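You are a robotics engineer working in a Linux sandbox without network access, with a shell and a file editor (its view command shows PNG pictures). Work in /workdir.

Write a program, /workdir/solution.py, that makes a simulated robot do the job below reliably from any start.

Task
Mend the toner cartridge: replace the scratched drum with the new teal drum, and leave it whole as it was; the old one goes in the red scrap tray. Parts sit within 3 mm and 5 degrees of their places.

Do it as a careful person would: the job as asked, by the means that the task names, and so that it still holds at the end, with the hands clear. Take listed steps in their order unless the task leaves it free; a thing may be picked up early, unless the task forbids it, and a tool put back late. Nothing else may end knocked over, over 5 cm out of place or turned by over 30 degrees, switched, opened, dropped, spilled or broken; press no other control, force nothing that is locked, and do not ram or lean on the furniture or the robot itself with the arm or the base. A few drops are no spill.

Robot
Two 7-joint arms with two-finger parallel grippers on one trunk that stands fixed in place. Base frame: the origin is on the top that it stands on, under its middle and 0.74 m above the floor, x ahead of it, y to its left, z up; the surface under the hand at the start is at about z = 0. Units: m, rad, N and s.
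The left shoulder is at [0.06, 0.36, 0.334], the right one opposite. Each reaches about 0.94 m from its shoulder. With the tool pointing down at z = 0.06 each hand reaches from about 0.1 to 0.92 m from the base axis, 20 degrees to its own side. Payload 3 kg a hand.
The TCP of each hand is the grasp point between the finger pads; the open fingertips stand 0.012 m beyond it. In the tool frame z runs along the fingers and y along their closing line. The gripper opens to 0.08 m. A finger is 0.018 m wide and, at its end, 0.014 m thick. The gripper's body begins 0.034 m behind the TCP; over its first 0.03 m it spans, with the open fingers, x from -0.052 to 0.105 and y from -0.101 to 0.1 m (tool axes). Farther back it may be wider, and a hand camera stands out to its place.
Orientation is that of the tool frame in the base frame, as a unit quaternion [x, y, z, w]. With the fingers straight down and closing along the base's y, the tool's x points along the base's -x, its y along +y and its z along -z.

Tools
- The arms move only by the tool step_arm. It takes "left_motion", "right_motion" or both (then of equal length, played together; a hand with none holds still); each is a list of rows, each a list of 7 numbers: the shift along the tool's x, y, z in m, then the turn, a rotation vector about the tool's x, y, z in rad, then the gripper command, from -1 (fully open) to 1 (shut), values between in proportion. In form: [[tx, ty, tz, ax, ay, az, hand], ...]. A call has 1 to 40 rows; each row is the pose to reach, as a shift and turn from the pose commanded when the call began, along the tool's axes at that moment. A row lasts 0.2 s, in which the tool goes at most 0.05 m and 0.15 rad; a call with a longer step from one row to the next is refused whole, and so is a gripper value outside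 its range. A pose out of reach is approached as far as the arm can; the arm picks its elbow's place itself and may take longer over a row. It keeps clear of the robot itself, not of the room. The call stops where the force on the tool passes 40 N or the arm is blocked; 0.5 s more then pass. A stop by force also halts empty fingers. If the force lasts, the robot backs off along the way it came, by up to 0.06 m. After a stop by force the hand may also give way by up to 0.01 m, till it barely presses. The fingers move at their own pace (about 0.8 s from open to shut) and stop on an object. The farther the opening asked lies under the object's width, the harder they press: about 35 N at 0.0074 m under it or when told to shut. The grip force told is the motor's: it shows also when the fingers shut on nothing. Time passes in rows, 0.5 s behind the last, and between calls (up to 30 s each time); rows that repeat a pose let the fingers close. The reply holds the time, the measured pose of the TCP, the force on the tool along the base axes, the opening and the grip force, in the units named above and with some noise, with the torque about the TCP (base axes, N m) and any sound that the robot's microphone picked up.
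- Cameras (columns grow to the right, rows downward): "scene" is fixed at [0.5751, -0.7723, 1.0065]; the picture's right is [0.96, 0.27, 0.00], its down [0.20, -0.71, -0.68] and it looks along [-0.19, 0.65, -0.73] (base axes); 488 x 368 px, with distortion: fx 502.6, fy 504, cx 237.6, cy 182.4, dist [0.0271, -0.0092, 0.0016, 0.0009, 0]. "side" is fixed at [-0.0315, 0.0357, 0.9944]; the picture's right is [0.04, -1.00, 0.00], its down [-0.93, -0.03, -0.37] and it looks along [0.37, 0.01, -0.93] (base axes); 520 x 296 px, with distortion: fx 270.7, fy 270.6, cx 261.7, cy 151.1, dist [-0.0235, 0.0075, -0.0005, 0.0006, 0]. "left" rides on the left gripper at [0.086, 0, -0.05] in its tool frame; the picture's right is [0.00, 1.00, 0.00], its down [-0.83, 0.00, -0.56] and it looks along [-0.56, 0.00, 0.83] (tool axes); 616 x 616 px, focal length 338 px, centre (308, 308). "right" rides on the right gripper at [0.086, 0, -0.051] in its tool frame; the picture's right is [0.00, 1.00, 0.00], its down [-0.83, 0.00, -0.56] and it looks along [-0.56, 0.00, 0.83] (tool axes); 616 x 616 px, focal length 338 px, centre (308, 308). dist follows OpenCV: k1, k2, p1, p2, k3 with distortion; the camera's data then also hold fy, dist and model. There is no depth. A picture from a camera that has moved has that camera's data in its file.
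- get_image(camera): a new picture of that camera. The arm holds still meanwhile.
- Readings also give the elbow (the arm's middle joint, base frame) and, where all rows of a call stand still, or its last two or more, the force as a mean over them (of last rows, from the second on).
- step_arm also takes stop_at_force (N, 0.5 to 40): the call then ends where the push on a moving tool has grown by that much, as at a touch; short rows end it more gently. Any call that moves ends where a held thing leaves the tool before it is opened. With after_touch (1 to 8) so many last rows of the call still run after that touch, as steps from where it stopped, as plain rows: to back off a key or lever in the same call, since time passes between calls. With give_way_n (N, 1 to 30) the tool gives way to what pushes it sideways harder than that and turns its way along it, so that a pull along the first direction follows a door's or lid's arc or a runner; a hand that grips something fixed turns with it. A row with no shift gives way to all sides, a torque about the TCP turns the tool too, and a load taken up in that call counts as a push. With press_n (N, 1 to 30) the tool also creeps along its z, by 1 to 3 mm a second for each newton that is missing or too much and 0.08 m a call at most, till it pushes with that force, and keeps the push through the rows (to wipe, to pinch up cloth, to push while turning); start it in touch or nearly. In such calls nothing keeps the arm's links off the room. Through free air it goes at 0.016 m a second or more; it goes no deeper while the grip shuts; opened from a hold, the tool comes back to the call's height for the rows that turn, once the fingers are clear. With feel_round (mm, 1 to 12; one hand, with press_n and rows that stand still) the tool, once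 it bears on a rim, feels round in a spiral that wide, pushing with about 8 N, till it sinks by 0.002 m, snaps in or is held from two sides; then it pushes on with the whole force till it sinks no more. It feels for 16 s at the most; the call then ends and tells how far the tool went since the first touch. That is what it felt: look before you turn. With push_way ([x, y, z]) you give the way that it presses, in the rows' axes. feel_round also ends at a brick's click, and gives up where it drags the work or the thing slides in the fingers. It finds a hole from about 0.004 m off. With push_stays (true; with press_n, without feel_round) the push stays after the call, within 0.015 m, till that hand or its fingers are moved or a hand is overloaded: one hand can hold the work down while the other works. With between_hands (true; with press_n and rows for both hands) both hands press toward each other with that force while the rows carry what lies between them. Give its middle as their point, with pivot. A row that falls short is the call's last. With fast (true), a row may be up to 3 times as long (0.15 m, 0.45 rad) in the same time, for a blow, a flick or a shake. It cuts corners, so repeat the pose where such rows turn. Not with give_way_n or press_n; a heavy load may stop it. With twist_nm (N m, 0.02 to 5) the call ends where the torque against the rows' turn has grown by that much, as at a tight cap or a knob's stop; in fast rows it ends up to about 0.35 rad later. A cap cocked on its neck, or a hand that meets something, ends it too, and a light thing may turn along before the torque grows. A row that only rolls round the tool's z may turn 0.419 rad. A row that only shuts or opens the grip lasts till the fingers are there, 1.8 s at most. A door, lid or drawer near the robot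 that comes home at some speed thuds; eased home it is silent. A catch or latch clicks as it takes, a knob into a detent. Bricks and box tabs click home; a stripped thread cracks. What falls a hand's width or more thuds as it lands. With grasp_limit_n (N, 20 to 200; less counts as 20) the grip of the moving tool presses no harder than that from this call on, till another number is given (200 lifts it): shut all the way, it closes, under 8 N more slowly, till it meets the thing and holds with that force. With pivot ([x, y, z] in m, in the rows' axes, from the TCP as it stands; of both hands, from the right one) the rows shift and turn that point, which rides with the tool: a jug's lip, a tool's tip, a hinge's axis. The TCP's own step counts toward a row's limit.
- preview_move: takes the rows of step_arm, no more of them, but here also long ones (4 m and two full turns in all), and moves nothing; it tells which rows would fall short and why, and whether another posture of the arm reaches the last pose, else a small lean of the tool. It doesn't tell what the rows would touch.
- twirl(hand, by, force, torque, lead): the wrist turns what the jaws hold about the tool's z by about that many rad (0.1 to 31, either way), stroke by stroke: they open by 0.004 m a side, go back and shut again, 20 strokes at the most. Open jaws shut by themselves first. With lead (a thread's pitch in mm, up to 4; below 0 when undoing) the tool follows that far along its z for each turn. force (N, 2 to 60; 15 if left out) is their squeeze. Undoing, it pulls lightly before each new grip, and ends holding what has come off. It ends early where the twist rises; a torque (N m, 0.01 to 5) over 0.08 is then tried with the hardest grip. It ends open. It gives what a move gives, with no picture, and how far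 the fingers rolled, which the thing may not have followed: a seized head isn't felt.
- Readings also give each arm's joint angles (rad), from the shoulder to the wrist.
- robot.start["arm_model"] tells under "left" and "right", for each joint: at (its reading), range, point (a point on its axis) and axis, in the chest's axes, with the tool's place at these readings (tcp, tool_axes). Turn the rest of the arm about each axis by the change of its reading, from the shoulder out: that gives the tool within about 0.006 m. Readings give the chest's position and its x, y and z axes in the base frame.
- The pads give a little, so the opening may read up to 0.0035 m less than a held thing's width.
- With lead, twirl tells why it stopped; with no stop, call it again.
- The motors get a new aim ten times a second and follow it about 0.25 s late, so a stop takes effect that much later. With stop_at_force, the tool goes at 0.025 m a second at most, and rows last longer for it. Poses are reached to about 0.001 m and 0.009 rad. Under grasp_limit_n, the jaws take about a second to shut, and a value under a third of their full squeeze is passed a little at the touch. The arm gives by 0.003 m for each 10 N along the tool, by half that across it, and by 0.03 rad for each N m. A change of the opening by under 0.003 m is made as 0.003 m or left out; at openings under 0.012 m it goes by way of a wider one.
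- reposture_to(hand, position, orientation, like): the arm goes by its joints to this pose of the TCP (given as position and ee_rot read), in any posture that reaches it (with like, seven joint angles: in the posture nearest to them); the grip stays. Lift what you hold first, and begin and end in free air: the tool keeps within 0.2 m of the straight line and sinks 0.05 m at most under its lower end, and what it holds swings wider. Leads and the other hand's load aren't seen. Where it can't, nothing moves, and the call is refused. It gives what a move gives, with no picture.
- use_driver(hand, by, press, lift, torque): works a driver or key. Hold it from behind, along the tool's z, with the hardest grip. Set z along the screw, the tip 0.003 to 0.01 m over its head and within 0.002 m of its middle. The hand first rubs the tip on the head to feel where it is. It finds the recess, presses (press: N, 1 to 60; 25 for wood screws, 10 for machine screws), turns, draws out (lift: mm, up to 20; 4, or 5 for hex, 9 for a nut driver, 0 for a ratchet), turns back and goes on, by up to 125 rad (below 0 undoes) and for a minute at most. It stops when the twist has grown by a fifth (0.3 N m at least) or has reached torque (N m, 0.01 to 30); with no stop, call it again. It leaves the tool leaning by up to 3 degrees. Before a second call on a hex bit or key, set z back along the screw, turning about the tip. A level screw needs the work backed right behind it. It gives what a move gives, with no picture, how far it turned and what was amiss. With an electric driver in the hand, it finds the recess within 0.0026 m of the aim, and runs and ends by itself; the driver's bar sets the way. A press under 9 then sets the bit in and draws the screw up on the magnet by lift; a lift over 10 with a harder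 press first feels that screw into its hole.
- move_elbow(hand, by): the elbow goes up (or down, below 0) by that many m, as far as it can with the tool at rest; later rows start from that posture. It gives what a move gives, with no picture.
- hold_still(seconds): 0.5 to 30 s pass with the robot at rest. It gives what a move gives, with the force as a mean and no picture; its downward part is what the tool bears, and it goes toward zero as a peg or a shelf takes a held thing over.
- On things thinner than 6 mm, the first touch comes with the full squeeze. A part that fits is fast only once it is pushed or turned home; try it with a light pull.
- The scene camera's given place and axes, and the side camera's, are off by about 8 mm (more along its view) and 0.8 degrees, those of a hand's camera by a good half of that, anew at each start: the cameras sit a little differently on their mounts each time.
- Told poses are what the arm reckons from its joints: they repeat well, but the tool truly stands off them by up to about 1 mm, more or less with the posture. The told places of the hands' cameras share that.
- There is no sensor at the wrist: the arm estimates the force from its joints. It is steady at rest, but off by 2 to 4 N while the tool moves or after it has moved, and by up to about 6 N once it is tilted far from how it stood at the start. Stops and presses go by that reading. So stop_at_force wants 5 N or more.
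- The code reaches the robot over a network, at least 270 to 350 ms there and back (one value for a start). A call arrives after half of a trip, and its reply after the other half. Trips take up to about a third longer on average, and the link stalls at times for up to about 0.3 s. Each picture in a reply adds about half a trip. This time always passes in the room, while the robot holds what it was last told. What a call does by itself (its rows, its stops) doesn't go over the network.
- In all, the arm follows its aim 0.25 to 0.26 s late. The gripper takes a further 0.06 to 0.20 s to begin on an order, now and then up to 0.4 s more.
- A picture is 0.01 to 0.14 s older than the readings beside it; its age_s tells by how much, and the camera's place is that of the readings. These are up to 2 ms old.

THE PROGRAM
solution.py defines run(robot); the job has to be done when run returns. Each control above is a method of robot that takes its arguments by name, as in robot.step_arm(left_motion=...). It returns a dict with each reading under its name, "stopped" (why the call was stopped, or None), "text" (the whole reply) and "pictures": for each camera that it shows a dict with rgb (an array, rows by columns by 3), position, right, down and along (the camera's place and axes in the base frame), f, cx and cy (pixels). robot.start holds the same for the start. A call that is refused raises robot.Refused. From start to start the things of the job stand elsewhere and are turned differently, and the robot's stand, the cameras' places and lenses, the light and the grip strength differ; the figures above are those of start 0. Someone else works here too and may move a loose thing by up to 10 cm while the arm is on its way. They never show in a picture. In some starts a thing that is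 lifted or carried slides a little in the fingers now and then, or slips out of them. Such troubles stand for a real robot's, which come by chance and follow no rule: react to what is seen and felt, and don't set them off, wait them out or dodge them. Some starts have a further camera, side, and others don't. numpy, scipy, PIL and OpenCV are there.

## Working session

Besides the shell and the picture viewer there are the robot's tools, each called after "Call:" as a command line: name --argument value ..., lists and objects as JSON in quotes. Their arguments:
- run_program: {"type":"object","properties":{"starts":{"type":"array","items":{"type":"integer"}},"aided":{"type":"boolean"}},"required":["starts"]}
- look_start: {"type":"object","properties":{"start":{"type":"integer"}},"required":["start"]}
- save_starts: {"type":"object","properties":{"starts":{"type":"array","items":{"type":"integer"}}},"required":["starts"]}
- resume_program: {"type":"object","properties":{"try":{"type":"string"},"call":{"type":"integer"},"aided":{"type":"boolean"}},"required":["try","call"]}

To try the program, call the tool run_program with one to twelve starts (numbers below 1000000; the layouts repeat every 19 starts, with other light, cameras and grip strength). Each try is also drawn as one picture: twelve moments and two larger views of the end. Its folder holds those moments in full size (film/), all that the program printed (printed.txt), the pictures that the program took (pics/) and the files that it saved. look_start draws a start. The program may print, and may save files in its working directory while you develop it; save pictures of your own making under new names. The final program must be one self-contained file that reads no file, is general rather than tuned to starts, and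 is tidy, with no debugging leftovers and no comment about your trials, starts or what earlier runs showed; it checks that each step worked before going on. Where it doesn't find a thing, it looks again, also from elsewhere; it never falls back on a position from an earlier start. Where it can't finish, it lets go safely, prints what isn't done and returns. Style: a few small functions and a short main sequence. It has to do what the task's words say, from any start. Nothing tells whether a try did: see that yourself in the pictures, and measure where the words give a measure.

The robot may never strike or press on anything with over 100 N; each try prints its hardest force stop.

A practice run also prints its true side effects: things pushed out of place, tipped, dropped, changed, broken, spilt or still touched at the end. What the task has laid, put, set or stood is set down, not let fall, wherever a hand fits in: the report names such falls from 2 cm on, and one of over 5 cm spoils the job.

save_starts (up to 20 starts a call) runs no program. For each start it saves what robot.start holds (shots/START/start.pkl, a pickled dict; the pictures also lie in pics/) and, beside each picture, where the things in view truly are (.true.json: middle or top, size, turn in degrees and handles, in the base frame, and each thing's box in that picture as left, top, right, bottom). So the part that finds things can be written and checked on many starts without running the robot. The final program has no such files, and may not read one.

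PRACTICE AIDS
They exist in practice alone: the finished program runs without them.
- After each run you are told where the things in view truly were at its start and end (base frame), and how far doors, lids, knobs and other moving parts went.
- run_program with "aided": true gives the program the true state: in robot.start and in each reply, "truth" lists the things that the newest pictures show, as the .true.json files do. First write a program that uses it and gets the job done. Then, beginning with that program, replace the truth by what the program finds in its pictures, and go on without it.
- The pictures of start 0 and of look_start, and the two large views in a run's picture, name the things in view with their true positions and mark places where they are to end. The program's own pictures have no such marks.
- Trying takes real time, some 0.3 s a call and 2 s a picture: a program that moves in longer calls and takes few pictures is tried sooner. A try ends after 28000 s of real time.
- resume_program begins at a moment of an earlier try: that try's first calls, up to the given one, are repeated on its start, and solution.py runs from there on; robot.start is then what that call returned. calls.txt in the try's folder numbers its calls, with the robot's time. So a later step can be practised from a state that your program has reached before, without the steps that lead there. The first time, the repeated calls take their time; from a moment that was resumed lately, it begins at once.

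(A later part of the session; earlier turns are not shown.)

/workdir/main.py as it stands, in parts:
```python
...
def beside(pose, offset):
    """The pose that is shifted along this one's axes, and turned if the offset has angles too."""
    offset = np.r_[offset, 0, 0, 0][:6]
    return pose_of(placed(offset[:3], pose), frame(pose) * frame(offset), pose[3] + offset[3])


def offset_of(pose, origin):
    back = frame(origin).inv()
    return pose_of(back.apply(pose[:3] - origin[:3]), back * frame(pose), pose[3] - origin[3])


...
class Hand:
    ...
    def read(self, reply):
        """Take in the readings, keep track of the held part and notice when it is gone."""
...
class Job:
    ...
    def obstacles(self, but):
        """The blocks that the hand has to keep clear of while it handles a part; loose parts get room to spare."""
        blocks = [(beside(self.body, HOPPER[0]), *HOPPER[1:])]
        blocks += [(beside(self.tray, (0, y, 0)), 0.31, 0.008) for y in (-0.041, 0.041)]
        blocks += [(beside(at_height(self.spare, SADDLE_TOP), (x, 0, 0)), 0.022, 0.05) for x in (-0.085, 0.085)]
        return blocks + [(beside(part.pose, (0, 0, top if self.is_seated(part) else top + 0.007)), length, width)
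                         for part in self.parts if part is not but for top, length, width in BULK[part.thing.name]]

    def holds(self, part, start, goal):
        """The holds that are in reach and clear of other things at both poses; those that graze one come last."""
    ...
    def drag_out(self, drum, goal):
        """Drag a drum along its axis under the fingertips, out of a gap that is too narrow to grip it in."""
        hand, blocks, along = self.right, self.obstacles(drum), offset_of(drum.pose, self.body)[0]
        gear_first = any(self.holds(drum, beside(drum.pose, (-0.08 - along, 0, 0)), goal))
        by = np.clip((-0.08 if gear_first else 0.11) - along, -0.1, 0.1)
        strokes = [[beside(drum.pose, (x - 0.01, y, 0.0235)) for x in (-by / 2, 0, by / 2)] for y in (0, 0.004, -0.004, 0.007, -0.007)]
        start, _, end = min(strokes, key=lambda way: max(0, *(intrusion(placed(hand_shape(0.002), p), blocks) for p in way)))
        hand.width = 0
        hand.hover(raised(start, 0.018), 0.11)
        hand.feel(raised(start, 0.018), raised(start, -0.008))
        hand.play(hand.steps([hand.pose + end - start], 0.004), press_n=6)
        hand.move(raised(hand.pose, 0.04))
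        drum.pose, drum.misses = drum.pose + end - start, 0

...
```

Call:
run_program --starts '[1,4,6,7,8,11]' --aided true

```text
start 1: the program ran to its end; ended at 651 s after 394 calls; force stops 0; side effects: none; picture: runs/041_start1/film.png
truly, at the start (base frame, m): new teal drum middle [0.242, 0.133, 0.026], turned -96.0 degrees; bearing cap middle [0.098, 0.223, 0.046], turned -90.0 degrees; bearing cap middle [0.098, -0.043, 0.046], turned -90.0 degrees; drum guard middle [0.107, 0.09, 0.057], turned -90.0 degrees; scratched drum middle [0.098, 0.09, 0.034], turned -90.0 degrees; tray top [0.338, 0.09, 0.004], turned -90.0 degrees; cartridge leaflet middle [0.511, 0.126, 0.133], turned -87.0 degrees; red scrap tray middle [0.338, 0.09, 0.015], turned -90.0 degrees
truly, at the end (base frame, m): new teal drum middle [0.097, 0.089, 0.034], turned -90.0 degrees; bearing cap middle [0.098, 0.222, 0.046], turned -90.0 degrees; bearing cap middle [0.096, -0.044, 0.046], turned -90.0 degrees; drum guard middle [0.106, 0.089, 0.057], turned -90.0 degrees; scratched drum middle [0.333, 0.09, 0.017], turned -90.0 degrees; tray top [0.338, 0.09, 0.004], turned -90.0 degrees; red scrap tray middle [0.338, 0.09, 0.015], turned -90.0 degrees; drum cradle middle [0.242, 0.133, 0.012], turned -96.0 degrees; refilled toner cartridge middle [0.126, 0.089, 0.025], turned -90.0 degrees; cartridge leaflet middle [0.511, 0.126, 0.133], turned -87.0 degrees; six key cap middle [0.234, -0.158, 0.014], turned -90.0 degrees; zero key cap middle [0.192, -0.15, 0.014], turned -90.0 degrees; back key cap middle [0.15, -0.158, 0.014], turned -90.0 degrees; lock key cap middle [0.234, -0.2, 0.014], turned -90.0 degrees; minus key cap middle [0.192, -0.2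, 0.014], turned -90.0 degrees; key drying rack middle [0.196, -0.2, 0.007], turned -90.0 degrees
shove [0.32  0.315] [0.    0.095] 0.0575
[0.324 0.405]
vision 302 guard [-1.   1.4  2.6  0.3]
The cartridge is mended.

start 4: the program ran to its end; ended at 583 s after 368 calls; force stops 0; side effects: none; picture: runs/041_start4/film.png
truly, at the start (base frame, m): new teal drum middle [0.338, 0.012, 0.026], turned -85.0 degrees; bearing cap middle [0.198, 0.173, 0.046], turned -90.0 degrees; bearing cap middle [0.198, -0.093, 0.046], turned -90.0 degrees; drum guard middle [0.207, 0.04, 0.057], turned -90.0 degrees; scratched drum middle [0.198, 0.04, 0.034], turned -90.0 degrees; tray top [0.438, 0.04, 0.004], turned -90.0 degrees; six key cap middle [0.334, -0.208, 0.014], turned -90.0 degrees; cartridge leaflet middle [0.604, 0.075, 0.133], turned -88.0 degrees; red scrap tray middle [0.438, 0.04, 0.015], turned -90.0 degrees; lock key cap middle [0.334, -0.25, 0.014], turned -90.0 degrees; zero key cap middle [0.292, -0.2, 0.014], turned -90.0 degrees; drum cradle middle [0.338, 0.012, 0.012], turned -85.0 degrees; point key cap middle [0.334, -0.292, 0.014], turned -90.0 degrees; minus key cap middle [0.292, -0.25, 0.014], turned -90.0 degrees; key drying rack middle [0.296, -0.25, 0.007], turned -90.0 degrees; back key cap middle [0.25, -0.208, 0.014], turned -90.0 degrees
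truly, at the end (base frame, m): new teal drum middle [0.195, 0.04, 0.034], turned -90.0 degrees; bearing cap middle [0.196, 0.173, 0.046], turned -90.0 degrees; bearing cap middle [0.196, -0.093, 0.046], turned -90.0 degrees; drum guard middle [0.205, 0.04, 0.057], turned -90.0 degrees; scratched drum middle [0.433, 0.041, 0.017], turned -90.0 degrees; tray top [0.438, 0.04, 0.004], turned -90.0 degrees; refilled toner cartridge middle [0.224, 0.04, 0.025], turned -90.0 degrees; drum cradle middle [0.337, 0.012, 0.012], turned -85.0 degrees; red scrap tray middle [0.438, 0.04, 0.015], turned -90.0 degrees; cartridge leaflet middle [0.604, 0.075, 0.133], turned -88.0 degrees; zero key cap middle [0.292, -0.2, 0.014], turned -90.0 degrees; back key cap middle [0.25, -0.208, 0.014], turned -90.0 degrees; six key cap middle [0.334, -0.208, 0.014], turned -90.0 degrees; minus key cap middle [0.292, -0.25, 0.014], turned -90.0 degrees; eight key cap middle [0.25, -0.25, 0.014], turned -90.0 degrees; lock key cap middle [0.334, -0.25, 0.014], turned -90.0 degrees
Trying again: the old drum slipped out of the fingers
vision 168 old drum [-0.2  0.5  3.4  0.3]
DROP old drum 0.097
Trying again: the old drum slipped out of the fingers
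Trying again: the old drum lies where it cannot be gripped
Trying again: the old drum lies where it cannot be gripped
The cartridge is mended.

start 6: the program ran to its end; ended at 734 s after 479 calls; force stops 0; side effects: np rack1 was pushed out of place; picture: runs/041_start6/film.png
truly, at the start (base frame, m): new teal drum middle [0.23, 0.029, 0.026], turned -93.0 degrees; bearing cap middle [0.098, 0.223, 0.046], turned -90.0 degrees; bearing cap middle [0.098, -0.043, 0.046], turned -90.0 degrees; drum guard middle [0.107, 0.09, 0.057], turned -90.0 degrees; scratched drum middle [0.098, 0.09, 0.034], turned -90.0 degrees; tray top [0.338, 0.09, 0.004], turned -90.0 degrees; cartridge leaflet middle [0.521, 0.089, 0.133], turned -88.0 degrees; red scrap tray middle [0.338, 0.09, 0.015], turned -90.0 degrees; drum cradle middle [0.23, 0.029, 0.012], turned -93.0 degrees; six key cap middle [0.234, -0.158, 0.014], turned -90.0 degrees; lock key cap middle [0.234, -0.2, 0.014], turned -90.0 degrees; zero key cap middle [0.192, -0.15, 0.014], turned -90.0 degrees; key chart middle [0.429, -0.36, 0.133], turned -90.0 degrees; refilled toner cartridge middle [0.126, 0.09, 0.025], turned -90.0 degrees
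truly, at the end (base frame, m): new teal drum middle [0.096, 0.091, 0.034], turned -90.0 degrees; bearing cap middle [0.096, 0.223, 0.046], turned -90.0 degrees; bearing cap middle [0.096, -0.043, 0.046], turned -90.0 degrees; drum guard middle [0.105, 0.09, 0.057], turned -90.0 degrees; scratched drum middle [0.333, 0.091, 0.017], turned -90.0 degrees; tray top [0.339, 0.091, 0.004], turned -90.0 degrees; red scrap tray middle [0.339, 0.091, 0.015], turned -90.0 degrees; drum cradle middle [0.231, 0.029, 0.012], turned -93.0 degrees; refilled toner cartridge middle [0.125, 0.09, 0.025], turned -90.0 degrees; cartridge leaflet middle [0.521, 0.089, 0.133], turned -88.0 degrees; six key cap middle [0.232, -0.209, 0.014], turned -86.0 degrees; zero key cap middle [0.19, -0.203, 0.014], turned -87.0 degrees; back key cap middle [0.149, -0.213, 0.014], turned -88.0 degrees; lock key cap middle [0.234, -0.25, 0.014], turned -87.0 degrees; minus key cap middle [0.193, -0.253, 0.014], turned -87.0 degrees
Trying again: the old drum slipped out of the fingers
Trying again: the old drum lies where it cannot be gripped
Trying again: the old drum lies where it cannot be gripped
Trying again: the right hand cannot reach its place
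shove [0.234 0.221] [0.03 0.09] 0.0573
[0.264 0.311]
vision 373 guard [-2.   3.6 -1.1  0.4]
The cartridge is mended.

start 7: the program ran to its end; ended at 505 s after 297 calls; force stops 0; side effects: none; picture: runs/041_start7/film.png
truly, at the start (base frame, m): new teal drum middle [0.338, 0.066, 0.026], turned -87.0 degrees; bearing cap middle [0.198, 0.173, 0.046], turned -90.0 degrees; bearing cap middle [0.198, -0.093, 0.046], turned -90.0 degrees; drum guard middle [0.207, 0.04, 0.057], turned -90.0 degrees; scratched drum middle [0.198, 0.04, 0.034], turned -90.0 degrees; tray top [0.438, 0.04, 0.004], turned -90.0 degrees; cartridge leaflet middle [0.596, 0.048, 0.133], turned -91.0 degrees; red scrap tray middle [0.438, 0.04, 0.015], turned -90.0 degrees; key chart middle [0.529, -0.41, 0.133], turned -90.0 degrees; six key cap middle [0.334, -0.208, 0.014], turned -90.0 degrees; lock key cap middle [0.334, -0.25, 0.014], turned -90.0 degrees; drum cradle middle [0.338, 0.066, 0.012], turned -87.0 degrees; zero key cap middle [0.292, -0.2, 0.014], turned -90.0 degrees; point key cap middle [0.334, -0.292, 0.014], turned -90.0 degrees; minus key cap middle [0.292, -0.25, 0.014], turned -90.0 degrees; key drying rack middle [0.296, -0.25, 0.007], turned -90.0 degrees
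truly, at the end (base frame, m): new teal drum middle [0.196, 0.039, 0.034], turned -90.0 degrees; bearing cap middle [0.196, 0.172, 0.046], turned -90.0 degrees; bearing cap middle [0.197, -0.094, 0.046], turned -90.0 degrees; drum guard middle [0.205, 0.039, 0.057], turned -90.0 degrees; scratched drum middle [0.433, 0.039, 0.017], turned -90.0 degrees; tray top [0.438, 0.04, 0.004], turned -90.0 degrees; refilled toner cartridge middle [0.225, 0.039, 0.025], turned -90.0 degrees; drum cradle middle [0.339, 0.066, 0.012], turned -86.0 degrees; red scrap tray middle [0.438, 0.04, 0.015], turned -90.0 degrees; cartridge leaflet middle [0.596, 0.048, 0.133], turned -91.0 degrees; zero key cap middle [0.292, -0.2, 0.014], turned -90.0 degrees; back key cap middle [0.25, -0.208, 0.014], turned -90.0 degrees; six key cap middle [0.334, -0.208, 0.014], turned -90.0 degrees; minus key cap middle [0.292, -0.25, 0.014], turned -90.0 degrees; eight key cap middle [0.25, -0.25, 0.014], turned -90.0 degrees; lock key cap middle [0.334, -0.25, 0.014], turned -90.0 degrees
DROP new drum 0.06
Trying again: the new drum slipped out of the fingers
The cartridge is mended.

start 8: the program ran to its end; ended at 503 s after 300 calls; force stops 0; side effects: none; picture: runs/041_start8/film.png
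truly, at the start (base frame, m): new teal drum middle [0.347, 0.104, 0.026], turned -90.0 degrees; bearing cap middle [0.198, 0.173, 0.046], turned -90.0 degrees; bearing cap middle [0.198, -0.093, 0.046], turned -90.0 degrees; drum guard middle [0.207, 0.04, 0.057], turned -90.0 degrees; scratched drum middle [0.198, 0.04, 0.034], turned -90.0 degrees; tray top [0.438, 0.04, 0.004], turned -90.0 degrees; cartridge leaflet middle [0.604, 0.067, 0.133], turned -92.0 degrees; key chart middle [0.529, -0.41, 0.133], turned -90.0 degrees; red scrap tray middle [0.438, 0.04, 0.015], turned -90.0 degrees; six key cap middle [0.334, -0.208, 0.014], turned -90.0 degrees; drum cradle middle [0.347, 0.104, 0.012], turned -90.0 degrees; lock key cap middle [0.334, -0.25, 0.014], turned -90.0 degrees
truly, at the end (base frame, m): new teal drum middle [0.198, 0.04, 0.034], turned -90.0 degrees; bearing cap middle [0.198, 0.173, 0.046], turned -90.0 degrees; bearing cap middle [0.199, -0.093, 0.046], turned -90.0 degrees; drum guard middle [0.207, 0.04, 0.057], turned -90.0 degrees; scratched drum middle [0.434, 0.039, 0.017], turned -90.0 degrees; tray top [0.438, 0.04, 0.004], turned -90.0 degrees; refilled toner cartridge middle [0.227, 0.04, 0.025], turned -90.0 degrees; drum cradle middle [0.348, 0.104, 0.012], turned -90.0 degrees; red scrap tray middle [0.438, 0.04, 0.015], turned -90.0 degrees; cartridge leaflet middle [0.604, 0.067, 0.133], turned -92.0 degrees; zero key cap middle [0.292, -0.2, 0.014], turned -90.0 degrees; back key cap middle [0.25, -0.208, 0.014], turned -90.0 degrees; six key cap middle [0.334, -0.208, 0.014], turned -90.0 degrees; minus key cap middle [0.292, -0.25, 0.014], turned -90.0 degrees; eight key cap middle [0.25, -0.25, 0.014], turned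 -90.0 degrees; lock key cap middle [0.334, -0.25, 0.014], turned -90.0 degrees
DROP new drum 0.1
Trying again: the new drum slipped out of the fingers
Trying again: the new drum lies where it cannot be gripped
The cartridge is mended.

start 11: the program ran to its end; ended at 524 s after 330 calls; force stops 0; side effects: none; picture: runs/041_start11/film.png
truly, at the start (base frame, m): new teal drum middle [0.33, 0.116, 0.026], turned -96.0 degrees; bearing cap middle [0.198, 0.173, 0.046], turned -90.0 degrees; bearing cap middle [0.198, -0.093, 0.046], turned -90.0 degrees; drum guard middle [0.207, 0.04, 0.057], turned -90.0 degrees; scratched drum middle [0.198, 0.04, 0.034], turned -90.0 degrees; tray top [0.438, 0.04, 0.004], turned -90.0 degrees; cartridge leaflet middle [0.593, 0.062, 0.133], turned -90.0 degrees; red scrap tray middle [0.438, 0.04, 0.015], turned -90.0 degrees; key chart middle [0.529, -0.41, 0.133], turned -90.0 degrees; drum cradle middle [0.33, 0.116, 0.012], turned -96.0 degrees; six key cap middle [0.334, -0.208, 0.014], turned -90.0 degrees
truly, at the end (base frame, m): new teal drum middle [0.194, 0.04, 0.034], turned -90.0 degrees; bearing cap middle [0.193, 0.174, 0.046], turned -90.0 degrees; bearing cap middle [0.195, -0.092, 0.046], turned -90.0 degrees; drum guard middle [0.203, 0.041, 0.057], turned -89.0 degrees; scratched drum middle [0.433, 0.025, 0.017], turned -90.0 degrees; tray top [0.438, 0.04, 0.004], turned -90.0 degrees; refilled toner cartridge middle [0.223, 0.041, 0.025], turned -90.0 degrees; drum cradle middle [0.33, 0.116, 0.012], turned -96.0 degrees; red scrap tray middle [0.438, 0.04, 0.015], turned -90.0 degrees; cartridge leaflet middle [0.594, 0.062, 0.133], turned -90.0 degrees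; zero key cap middle [0.292, -0.2, 0.014], turned -90.0 degrees; back key cap middle [0.25, -0.208, 0.014], turned -90.0 degrees; six key cap middle [0.334, -0.208, 0.014], turned -90.0 degrees; minus key cap middle [0.292, -0.25, 0.014], turned -90.0 degrees; eight key cap middle [0.25, -0.25, 0.014], turned -90.0 degrees; lock key cap middle [0.334, -0.25, 0.014], turned -90.0 degrees
DROP old drum 0.06
Trying again: the old drum slipped out of the fingers
vision 157 old drum None
vision 161 old drum [-0.4  2.6  3.5 -0.3]
vision 165 old drum None
vision 169 old drum None
vision 177 old drum [-0.6 15.9 -4.9 -0.5]
Trying again: the fingers missed the guard
The cartridge is mended.
```

```bash
cd /workdir; python3 lg.py runs/041_start6 | grep -v "reaches" | awk '$1>=175 && $1<=300' | cut -c1-230
```

```text
182 295s _bring_>bring>grasp>hover>travel>move R [93.7 55.1 72.2] e[-1.1 -0.7  0.7] o31.4 F[-1  1 -2] 
183 296s _bring_>bring>grasp>hover>move R [95.  55.5 62. ] e[ 0.2 -0.3  0.5] o31.4 F[-2 -1  0] 
184 298s _bring_>bring>grasp>feel R [94.5 56.4 39.4] e[-0.3  0.6 -0.1] o31.4 F[1 0 1] 
185 300s _bring_>bring>grasp>jaws R [94.3 56.3 39.5] e[-0.2 -0.1  0.1] o22.4 F[ 0 -1  1]  C[155. 130.  59.] -90/0 C[155. -69.  59.] -90/0 O[95. 31. 34.] -90/15 B[123.  31.  25.] -90/0
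186 302s _bring_>bring>lift>move R [95.1 56.2 64. ] e[ 0.8 -0.1 -0.5] o22.4 F[ 0  0 -4]  O[95. 30. 58.] -90/15
187 305s _bring_>bring>set_dow>hover>travel>move R [269.8 100.2 104.2] e[-62.6 -15.7  55.7] o0.0 F[-1  0 -5] STOP in row 8 ( N[231.  29.  26.] -93/0 C[150. -69.  59.] -90/0 O[191.  71.  13.] -91/87 K[231.  29.  12.] -93/0
188 307s withdra>travel>move R [279.9  79.8 300.2] e[-0.1 -0.2  0.2] o0.0 F[-2  0 -3] 
189 308s withdra>repostu R [279.8  79.9 300.2]  o0.0 F[-5  0 -3] 
211 331s _bring_>bring>drag_ou>hover>travel>move R [191.3 111.5  65.3] e[-0.5 -0.  -0.3] o0.0 F[-2  0 -2] 
212 333s _bring_>bring>drag_ou>hover>move R [192.6 111.8  55.9] e[0.8 0.3 0.3] o0.0 F[ 0  1 -2] 
213 336s _bring_>bring>drag_ou>feel R [192.  111.8  37.1] e[0.2 0.3 7.5] o0.0 F[-2  1 -3] STOP in row 15  C[154. 130.  59.] -90/0 B[122.  31.  25.] -90/0
214 342s _bring_>bring>drag_ou R [189.9  14.7  36.5] e[ 0.   2.9 -2.4] o0.0 F[1 6 2]  C[152. 129.  59.] -90/0 C[148. -70.  59.] -90/0 O[188. -26.  13.] -91/75 B[119.  29.  25.] -90/0
215 344s _bring_>bring>drag_ou>move R [190.4  12.6  73.6] e[ 0.5 -2.1 -2.9] o0.0 F[-1  0 -4]  O[188. -27.  13.] -91/75
216 348s withdra>travel>move R [280.1  80.1 298.9] e[ 0.1  0.1 -1.1] o0.0 F[-2  2 -3] 
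217 349s withdra>repostu R [280.   80.  300.2]  o0.0 F[-2  1 -3] 
235 368s _bring_>bring>drag_ou>hover>travel>move R [190.2 -23.9  66.2] e[-0.9 -0.3 -0.2] o0.0 F[-1 -1 -2] 
236 370s _bring_>bring>drag_ou>hover>move R [191.3 -23.4  56.6] e[0.2 0.2 0.2] o0.0 F[-2  0  0] 
237 374s _bring_>bring>drag_ou>feel R [191.3 -23.   37. ] e[0.2 0.6 6.6] o0.0 F[-1  0  0] STOP in row 16 
238 376s _bring_>bring>drag_ou R [190.4 -45.6  36.7] e[-0.4  1.9 -0.8] o0.0 F[-2  6  4]  O[187. -45.  13.] -91/75
239 377s _bring_>bring>drag_ou>move R [190.7 -47.5  74.1] e[ 0.3 -1.9 -2.6] o0.0 F[-1  1 -5] 
240 380s withdra>travel>move R [278.6  79.3 301.2] e[-1.4 -0.7  1.2] o0.0 F[-3 -1 -1] 
241 381s withdra>repostu R [280.2  80.2 300.1]  o0.0 F[-2  0 -2] 
256 402s _bring_>bring>grasp>hover>travel>move R [ 185.  -134.9   53.4] e[ 0.  -0.4  0.3] o31.0 F[-1  0 -3] 
257 403s _bring_>bring>grasp>hover>move R [ 185.4 -134.9   43.3] e[ 0.4 -0.4  0.2] o31.0 F[ 0  0 -1] 
258 406s _bring_>bring>grasp>feel R [ 185.2 -134.6   21.3] e[0.2 0.2 0.2] o31.0 F[-3  0 -1] 
259 408s _bring_>bring>grasp>jaws R [ 185.1 -134.6   21.3] e[-0.1  0.   0. ] o22.4 F[-3  0 -2] 
260 410s _bring_>bring>lift>move R [ 184.4 -134.3   46.2] e[-0.7  0.3 -0.1] o22.4 F[ 1 -1 -4]  O[186. -45.  38.] -91/75
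261 412s _bring_>bring>set_dow>hover>travel>move R [268.5 -58.2 104.8] e[-63.8 -58.8  56.2] o22.4 F[-2  0 -5]  O[269.  31.  91.] -90/75
262 414s free_ha>set_dow>hover>travel>move R [333.2   1.1  48.3] e[ 0.9  0.5 -0.3] o22.4 F[-3  0 -4]  O[334.  91.  35.] -90/75
263 416s free_ha>set_dow>hover>move R [331.9   0.1  39. ] e[-0.4 -0.5  0.4] o22.4 F[-1  1 -4]  O[332.  90.  26.] -90/75
264 419s free_ha>set_dow>feel R [332.    0.6  25.6] e[-0.3 -0.  11.4] o22.4 F[-2  0 -1] STOP in row 12  O[332.  91.  17.] -90/75
265 420s free_ha>release>jaws R [332.1   0.8  25.6] e[0.1 0.2 0. ] o30.4 F[-1  0 -2] 
266 422s free_ha>release>move R [332.3   0.7  65. ] e[-0.1 -0.3 -0.6] o30.4 F[-2  0 -6] 
267 424s withdra>travel>move R [279.   80.7 300.4] e[-1.   0.7  0.4] o30.4 F[-2  0 -3] 
268 428s withdra>repostu R [279.5  80.3 300. ]  o30.4 F[-2  2 -2] 
277 439s withdra>travel>move R [279.1  79.8 299.4] e[-0.9 -0.2 -0.6] o79.7 F[-1  2 -4] 
278 440s withdra>repostu R [279.8  80.4 299.8]  o79.7 F[-2  0 -4] 
291 453s _bring_>bring>grasp>hover>travel>move R [231.   54.8  62.9] e[-0.1  0.2 -0.3] o31.0 F[-1 -1 -3] 
292 454s _bring_>bring>grasp>hover>move R [231.3  54.8  53.8] e[0.2 0.2 0.6] o31.0 F[-1  1 -2] 
293 457s _bring_>bring>grasp>feel R [231.1  53.8  30.6] e[-0.  -0.8 -0.6] o31.0 F[0 0 0] 
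294 459s _bring_>bring>grasp>jaws R [231.5  54.3  31.1] e[0.4 0.5 0.5] o22.7 F[ 0  1 -1] 
295 460s _bring_>bring>lift>move R [231.3  54.   56.1] e[-0.2 -0.3  0. ] o22.7 F[-1  0 -5]  N[230.  29.  51.] -93/0
296 463s _bring_>bring>push_ho>set_dow>hover>travel>move R [88.9 53.5 66.2] e[-0.8 -0.4 -1.2] o22.7 F[-2 -1 -1]  N[89. 29. 62.] -90/1
297 464s _bring_>bring>push_ho>set_dow>hover>move R [90.4 53.5 58.1] e[ 0.7 -0.4  0.7] o22.7 F[-1  0 -2]  N[91. 29. 53.] -90/0
298 468s _bring_>bring>push_ho>set_dow>feel R [90.  54.3 39.3] e[0.3 0.4 6.3] o22.7 F[ 1 -1 -1] STOP in row 14  N[90. 29. 35.] -90/0 C[147. -70.  59.] -90/0
299 470s _bring_>bring>release>jaws R [89.8 54.2 39.4] e[-0.2 -0.1  0.1] o30.7 F[-1  2 -2]  N[91. 30. 34.] -90/3 C[153. 129.  59.] -90/0 C[148. -70.  59.] -90/0 B[120.  29.  25.] -90/0
300 471s _bring_>bring>release>move R [89.9 54.1 79.2] e[-0.  -0.1 -0.2] o30.7 F[-2 -1 -2] 
```

```bash
cd /workdir; python3 lg.py runs/041_start11 | grep -v "reaches" | awk '$1>=148 && $1<=330' | cut -c1-200 | grep -v withdra
```

```text
180 293s _bring_>bring>grasp>hover>travel>move R [255.1  56.7 112.5] e[-0.3 -0.1 -0.1] o31.0 F[ 0 -1  0] 
181 294s _bring_>bring>grasp>hover>move R [255.   57.  102.3] e[-0.4  0.2 -0.3] o31.0 F[ 0 -3 -2] 
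182 297s _bring_>bring>grasp>feel R [255.7  55.9  80.7] e[0.3 0.6 0.1] o31.0 F[ 1 -2 -1] 
183 298s _bring_>bring>grasp>jaws R [255.7  55.9  80.8] e[0.  0.  0.1] o22.3 F[ 0 -2 -1]  C[265. 142.  59.] -90/0 C[267. -60.  59.] -89/0 O[256.  39.  80.] -90/15
184 300s _bring_>bring>lift>move R [255.7  55.  105.4] e[ 0.  -0.9 -0.4] o22.3 F[-2 -2 -2]  O[256.  39. 104.] -90/15
185 303s _bring_>bring>set_dow>hover>travel>move R [433.5  40.8  50. ] e[ 0.8  0.2 -0.3] o22.3 F[0 0 0]  O[434.  24.  46.] -90/17
186 304s _bring_>bring>set_dow>hover>move R [431.4  40.4  40.9] e[-1.3 -0.2  0.6] o22.3 F[-1  0 -2]  O[432.  24.  37.] -90/17
187 308s _bring_>bring>set_dow>feel R [432.9  40.   24.8] e[ 0.2 -0.6  8.9] o22.3 F[ 0 -2 -2] STOP in row 14  O[434.  23.  23.] -90/15
188 310s _bring_>bring>release>jaws R [432.6  40.4  24.5] e[-0.3  0.4 -0.3] o31.4 F[ 1 -2 -1]  O[433.  25.  17.] -90/12
189 311s _bring_>bring>release>move R [432.7  40.8  64.2] e[ 0.1  0.5 -0.3] o31.4 F[-1 -1  0] 
212 340s _bring_>bring>grasp>hover>travel>move R [325.1  66.5  64.9] e[0.1 0.1 0.5] o30.7 F[ 1 -1  0] 
213 342s _bring_>bring>grasp>hover>move R [325.1  66.   53.8] e[ 0.1 -0.4 -0.6] o30.7 F[-1 -1 -1] 
214 344s _bring_>bring>grasp>feel R [324.7  66.5  33.4] e[-0.3  0.1  1. ] o30.7 F[-2 -1  0] 
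215 346s _bring_>bring>grasp>jaws R [324.7  66.4  33.4] e[ 0.  -0.1  0. ] o22.8 F[-1 -1  0] 
216 348s _bring_>bring>lift>move R [325.   66.4  57.5] e[ 0.3  0.  -0.9] o22.8 F[-1  1 -3]  N[330. 116.  51.] -96/0
217 350s _bring_>bring>push_ho>set_dow>hover>travel>move R [194.8 -10.5  69.1] e[-0.5 -0.1  0.6] o22.6 F[ 0 -2 -2]  N[195.  40.  61.] -90/4
218 351s _bring_>bring>push_ho>set_dow>hover>move R [196.   -9.6  58.9] e[0.7 0.8 0.4] o22.6 F[ 0 -2 -1]  N[196.  41.  50.] -90/4
219 355s _bring_>bring>push_ho>set_dow>feel R [195.  -10.5  41.6] e[-0.3 -0.1  7.5] o22.6 F[-1  0  0] STOP in row 14  N[195.  40.  34.] -90/4 C[266. -60.  59.] -89/0
220 357s _bring_>bring>release>jaws R [195.1 -10.5  41.5] e[ 0.1  0.  -0.1] o30.7 F[-1  0 -1]  N[196.  40.  34.] -90/15
221 358s _bring_>bring>release>move R [194.5 -10.7  81.7] e[-0.7 -0.   0.2] o30.7 F[-1 -2  2] 
244 388s _bring_>bring>grasp>hover>travel>move R [263.4 143.7 101.1] e[-0.6 -0.3 -0.3] o31.7 F[-2  0  2] 
245 389s _bring_>bring>grasp>hover>move R [264.1 144.9  91.8] e[0.1 0.9 0.4] o31.7 F[0 0 0] 
246 392s _bring_>bring>grasp>feel R [263.6 143.7  69.4] e[-0.4 -0.3 -0. ] o31.7 F[-1 -1 -2] 
247 394s _bring_>bring>grasp>jaws R [263.7 143.5  69.5] e[ 0.1 -0.2  0.1] o25.2 F[-1 -1 -2]  C[264. 142.  59.] -90/0
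248 395s _bring_>bring>lift>move R [263.8 143.4  94.4] e[ 0.1 -0.1 -0.1] o25.2 F[-1  0 -2]  C[264. 141.  84.] -90/0
249 397s _bring_>bring>push_ho>set_dow>hover>travel>move R [193.9 174.4  84.7] e[-0.1 -0.5 -0.4] o25.2 F[-1 -2 -1]  C[194. 173.  74.] -89/0
250 398s _bring_>bring>push_ho>set_dow>hover>move R [194.6 175.   75.8] e[0.6 0.1 0.7] o25.2 F[-1 -1 -1]  C[195. 173.  65.] -89/0
251 404s _bring_>bring>push_ho>set_dow>feel R [194.1 175.8  56.6] e[ 0.1  0.9 15.5] o25.2 F[-2  0 -1] heard: snap STOP in row 22  N[196.  41.  34.] -90/15 C[195. 174.  46.] -90/0 C[266. -59.  59.] -89
252 406s _bring_>bring>release>jaws R [193.2 174.9  56.7] e[-0.9 -0.9  0.1] o32.2 F[-1 -2 -1]  N[195.  40.  34.] -90/15 C[194. 173.  46.] -90/0 B[223.  40.  25.] -90/0
253 407s _bring_>bring>release>move R [193.8 174.8  96.4] e[ 0.5 -0.5 -0.3] o32.2 F[-1  0 -3] 
266 424s _bring_>bring>grasp>hover>travel>move R [265.6 -60.1 102.9] e[0.3 0.2 0.5] o31.7 F[ 1  0 -2] 
267 425s _bring_>bring>grasp>hover>move R [265.5 -60.1  92.2] e[ 0.2  0.2 -0.2] o31.7 F[-2  0 -1] 
268 427s _bring_>bring>grasp>feel R [265.3 -62.3  70.6] e[-0.1  0.3  0.1] o31.7 F[-1  0  1] 
269 429s _bring_>bring>grasp>jaws R [265.3 -62.3  70.6] e[0. 0. 0.] o25.2 F[-1  1  0] 
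270 431s _bring_>bring>lift>move R [264.7 -62.7  95.7] e[-0.6 -0.4  0.1] o25.2 F[ 0  0 -1]  C[265. -60.  84.] -89/0
271 432s _bring_>bring>push_ho>set_dow>hover>travel>move R [195.7 -96.1  85.5] e[ 0.5 -0.4  0.4] o25.2 F[-3 -1 -1]  C[196. -93.  74.] -89/0
272 434s _bring_>bring>push_ho>set_dow>hover>move R [195.  -95.4  74.9] e[-0.2  0.3 -0.2] o25.2 F[-1 -1 -2]  C[195. -92.  63.] -90/0
273 438s _bring_>bring>push_ho>set_dow>feel R [195.6 -95.8  57.8] e[ 0.4 -0.1 16.7] o25.2 F[-2 -3  4] heard: snap STOP in row 14  C[196. -93.  46.] -90/0 B[223.  41.  25.] -90/0
274 439s _bring_>bring>release>jaws R [195.7 -95.8  58.9] e[0.1 0.  1.1] o32.2 F[ 0 -1 -1] 
275 441s _bring_>bring>release>move R [194.7 -91.3  98. ] e[-1.   0.3 -0.7] o32.2 F[ 0 -1 -1] 
288 458s _bring_>bring>grasp>hover>travel>move R [109.8  49.9  58.4] e[-0.4 -0.4 -0.3] o35.5 F[ 0 -1 -2]  G[ 82. 110.  15.] -92/0
289 459s _bring_>bring>grasp>hover>move R [110.8  50.2  48.6] e[ 0.6 -0.1 -0.1] o35.5 F[-1 -2 -3]  G[ 73. 130.  15.] -92/0
290 462s _bring_>bring>grasp>feel R [110.2  50.6  26.8] e[-0.   0.3  0.1] o35.5 F[-1 -1  0] 
291 464s _bring_>bring>grasp>jaws R [110.2  50.6  26.8] e[0. 0. 0.] o0.0 F[-1 -1  0] 
292 466s _bring_>bring>grasp>release>jaws R [110.2  50.6  26.7] e[ 0.   0.  -0.1] o35.0 F[-1 -1  0] 
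293 467s _bring_>bring>grasp>release>move R [110.1  50.   66.7] e[-0.  -0.4  0. ] o35.0 F[-1  1 -1] 
312 490s _bring_>bring>grasp>hover>travel>move R [ 72.7 124.8  58.1] e[-1.3 -0.5  0.2] o34.8 F[-2 -2 -1] 
313 491s _bring_>bring>grasp>hover>move R [ 74.3 124.6  48.2] e[ 0.3 -0.7  0.3] o34.8 F[-2 -1  0] 
314 493s _bring_>bring>grasp>feel R [ 73.9 129.7  26.6] e[0.6 0.6 0.3] o34.8 F[ 1 -2  0] 
315 495s _bring_>bring>grasp>jaws R [ 73.8 129.7  26.6] e[-0.1  0.   0. ] o13.4 F[-3 -1  2]  G[ 74. 130.  15.] -92/0
316 496s _bring_>bring>lift>move R [ 74.7 116.9  28.4] e[-0.8  0.  -0.2] o13.4 F[ 0  1 -1]  G[ 75. 117.  16.] -92/0
317 498s _bring_>bring>lift>move R [ 75.4 116.2  52.4] e[ 0.7 -0.7 -1. ] o13.4 F[-2 -3 -6]  G[ 76. 118.  40.] -92/5
318 501s _bring_>bring>push_ho>set_dow>hover>travel>move R [202.9  40.8  96.4] e[-0.   0.1  1.1] o13.4 F[-2 -1 -1]  G[203.  42.  84.] -90/9
319 502s _bring_>bring>push_ho>set_dow>hover>move R [202.8  41.3  85.8] e[-0.1  0.6  0.5] o13.4 F[ 0 -2  2]  G[203.  43.  73.] -89/8
320 506s _bring_>bring>push_ho>set_dow>feel R [202.6  40.5  68.8] e[-0.3 -0.2 17.5] o13.4 F[-2 -1  1] heard: snap STOP in row 18  N[194.  40.  34.] -90/15 C[193. 174.  46.] -90/0 C[195. -92.  46.] -90
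321 508s _bring_>bring>release>jaws R [202.7  40.5  68.7] e[ 0.1  0.  -0.1] o35.5 F[-1 -1  1] 
322 510s _bring_>bring>release>move R [202.6  33.  107.8] e[-0.1 -0.  -0.2] o35.5 F[ 0 -2 -1] 
```

```bash
cd /workdir; python3 - <<'E'
s=open('main.py').read()
old=s[s.index("        hand, blocks, along = self.right"):s.index("        strokes = [[")]
new='''        hand, blocks = self.right, self.obstacles(drum)
        back, forth = -0.08 - offset_of(drum.pose, self.home)[0], 0.11 - offset_of(drum.pose, self.body)[0]
        by = np.clip(back if any(self.holds(drum, beside(drum.pose, (back, 0, 0)), goal)) else forth, -0.1, 0.1)
'''
s=s.replace(old,new)
open('main.py','w').write(s)
E
(cat main.py dev.py; echo "_FALLBACK=False") > solution.py; python3 -c "import solution"
```

```text
(no output)
```

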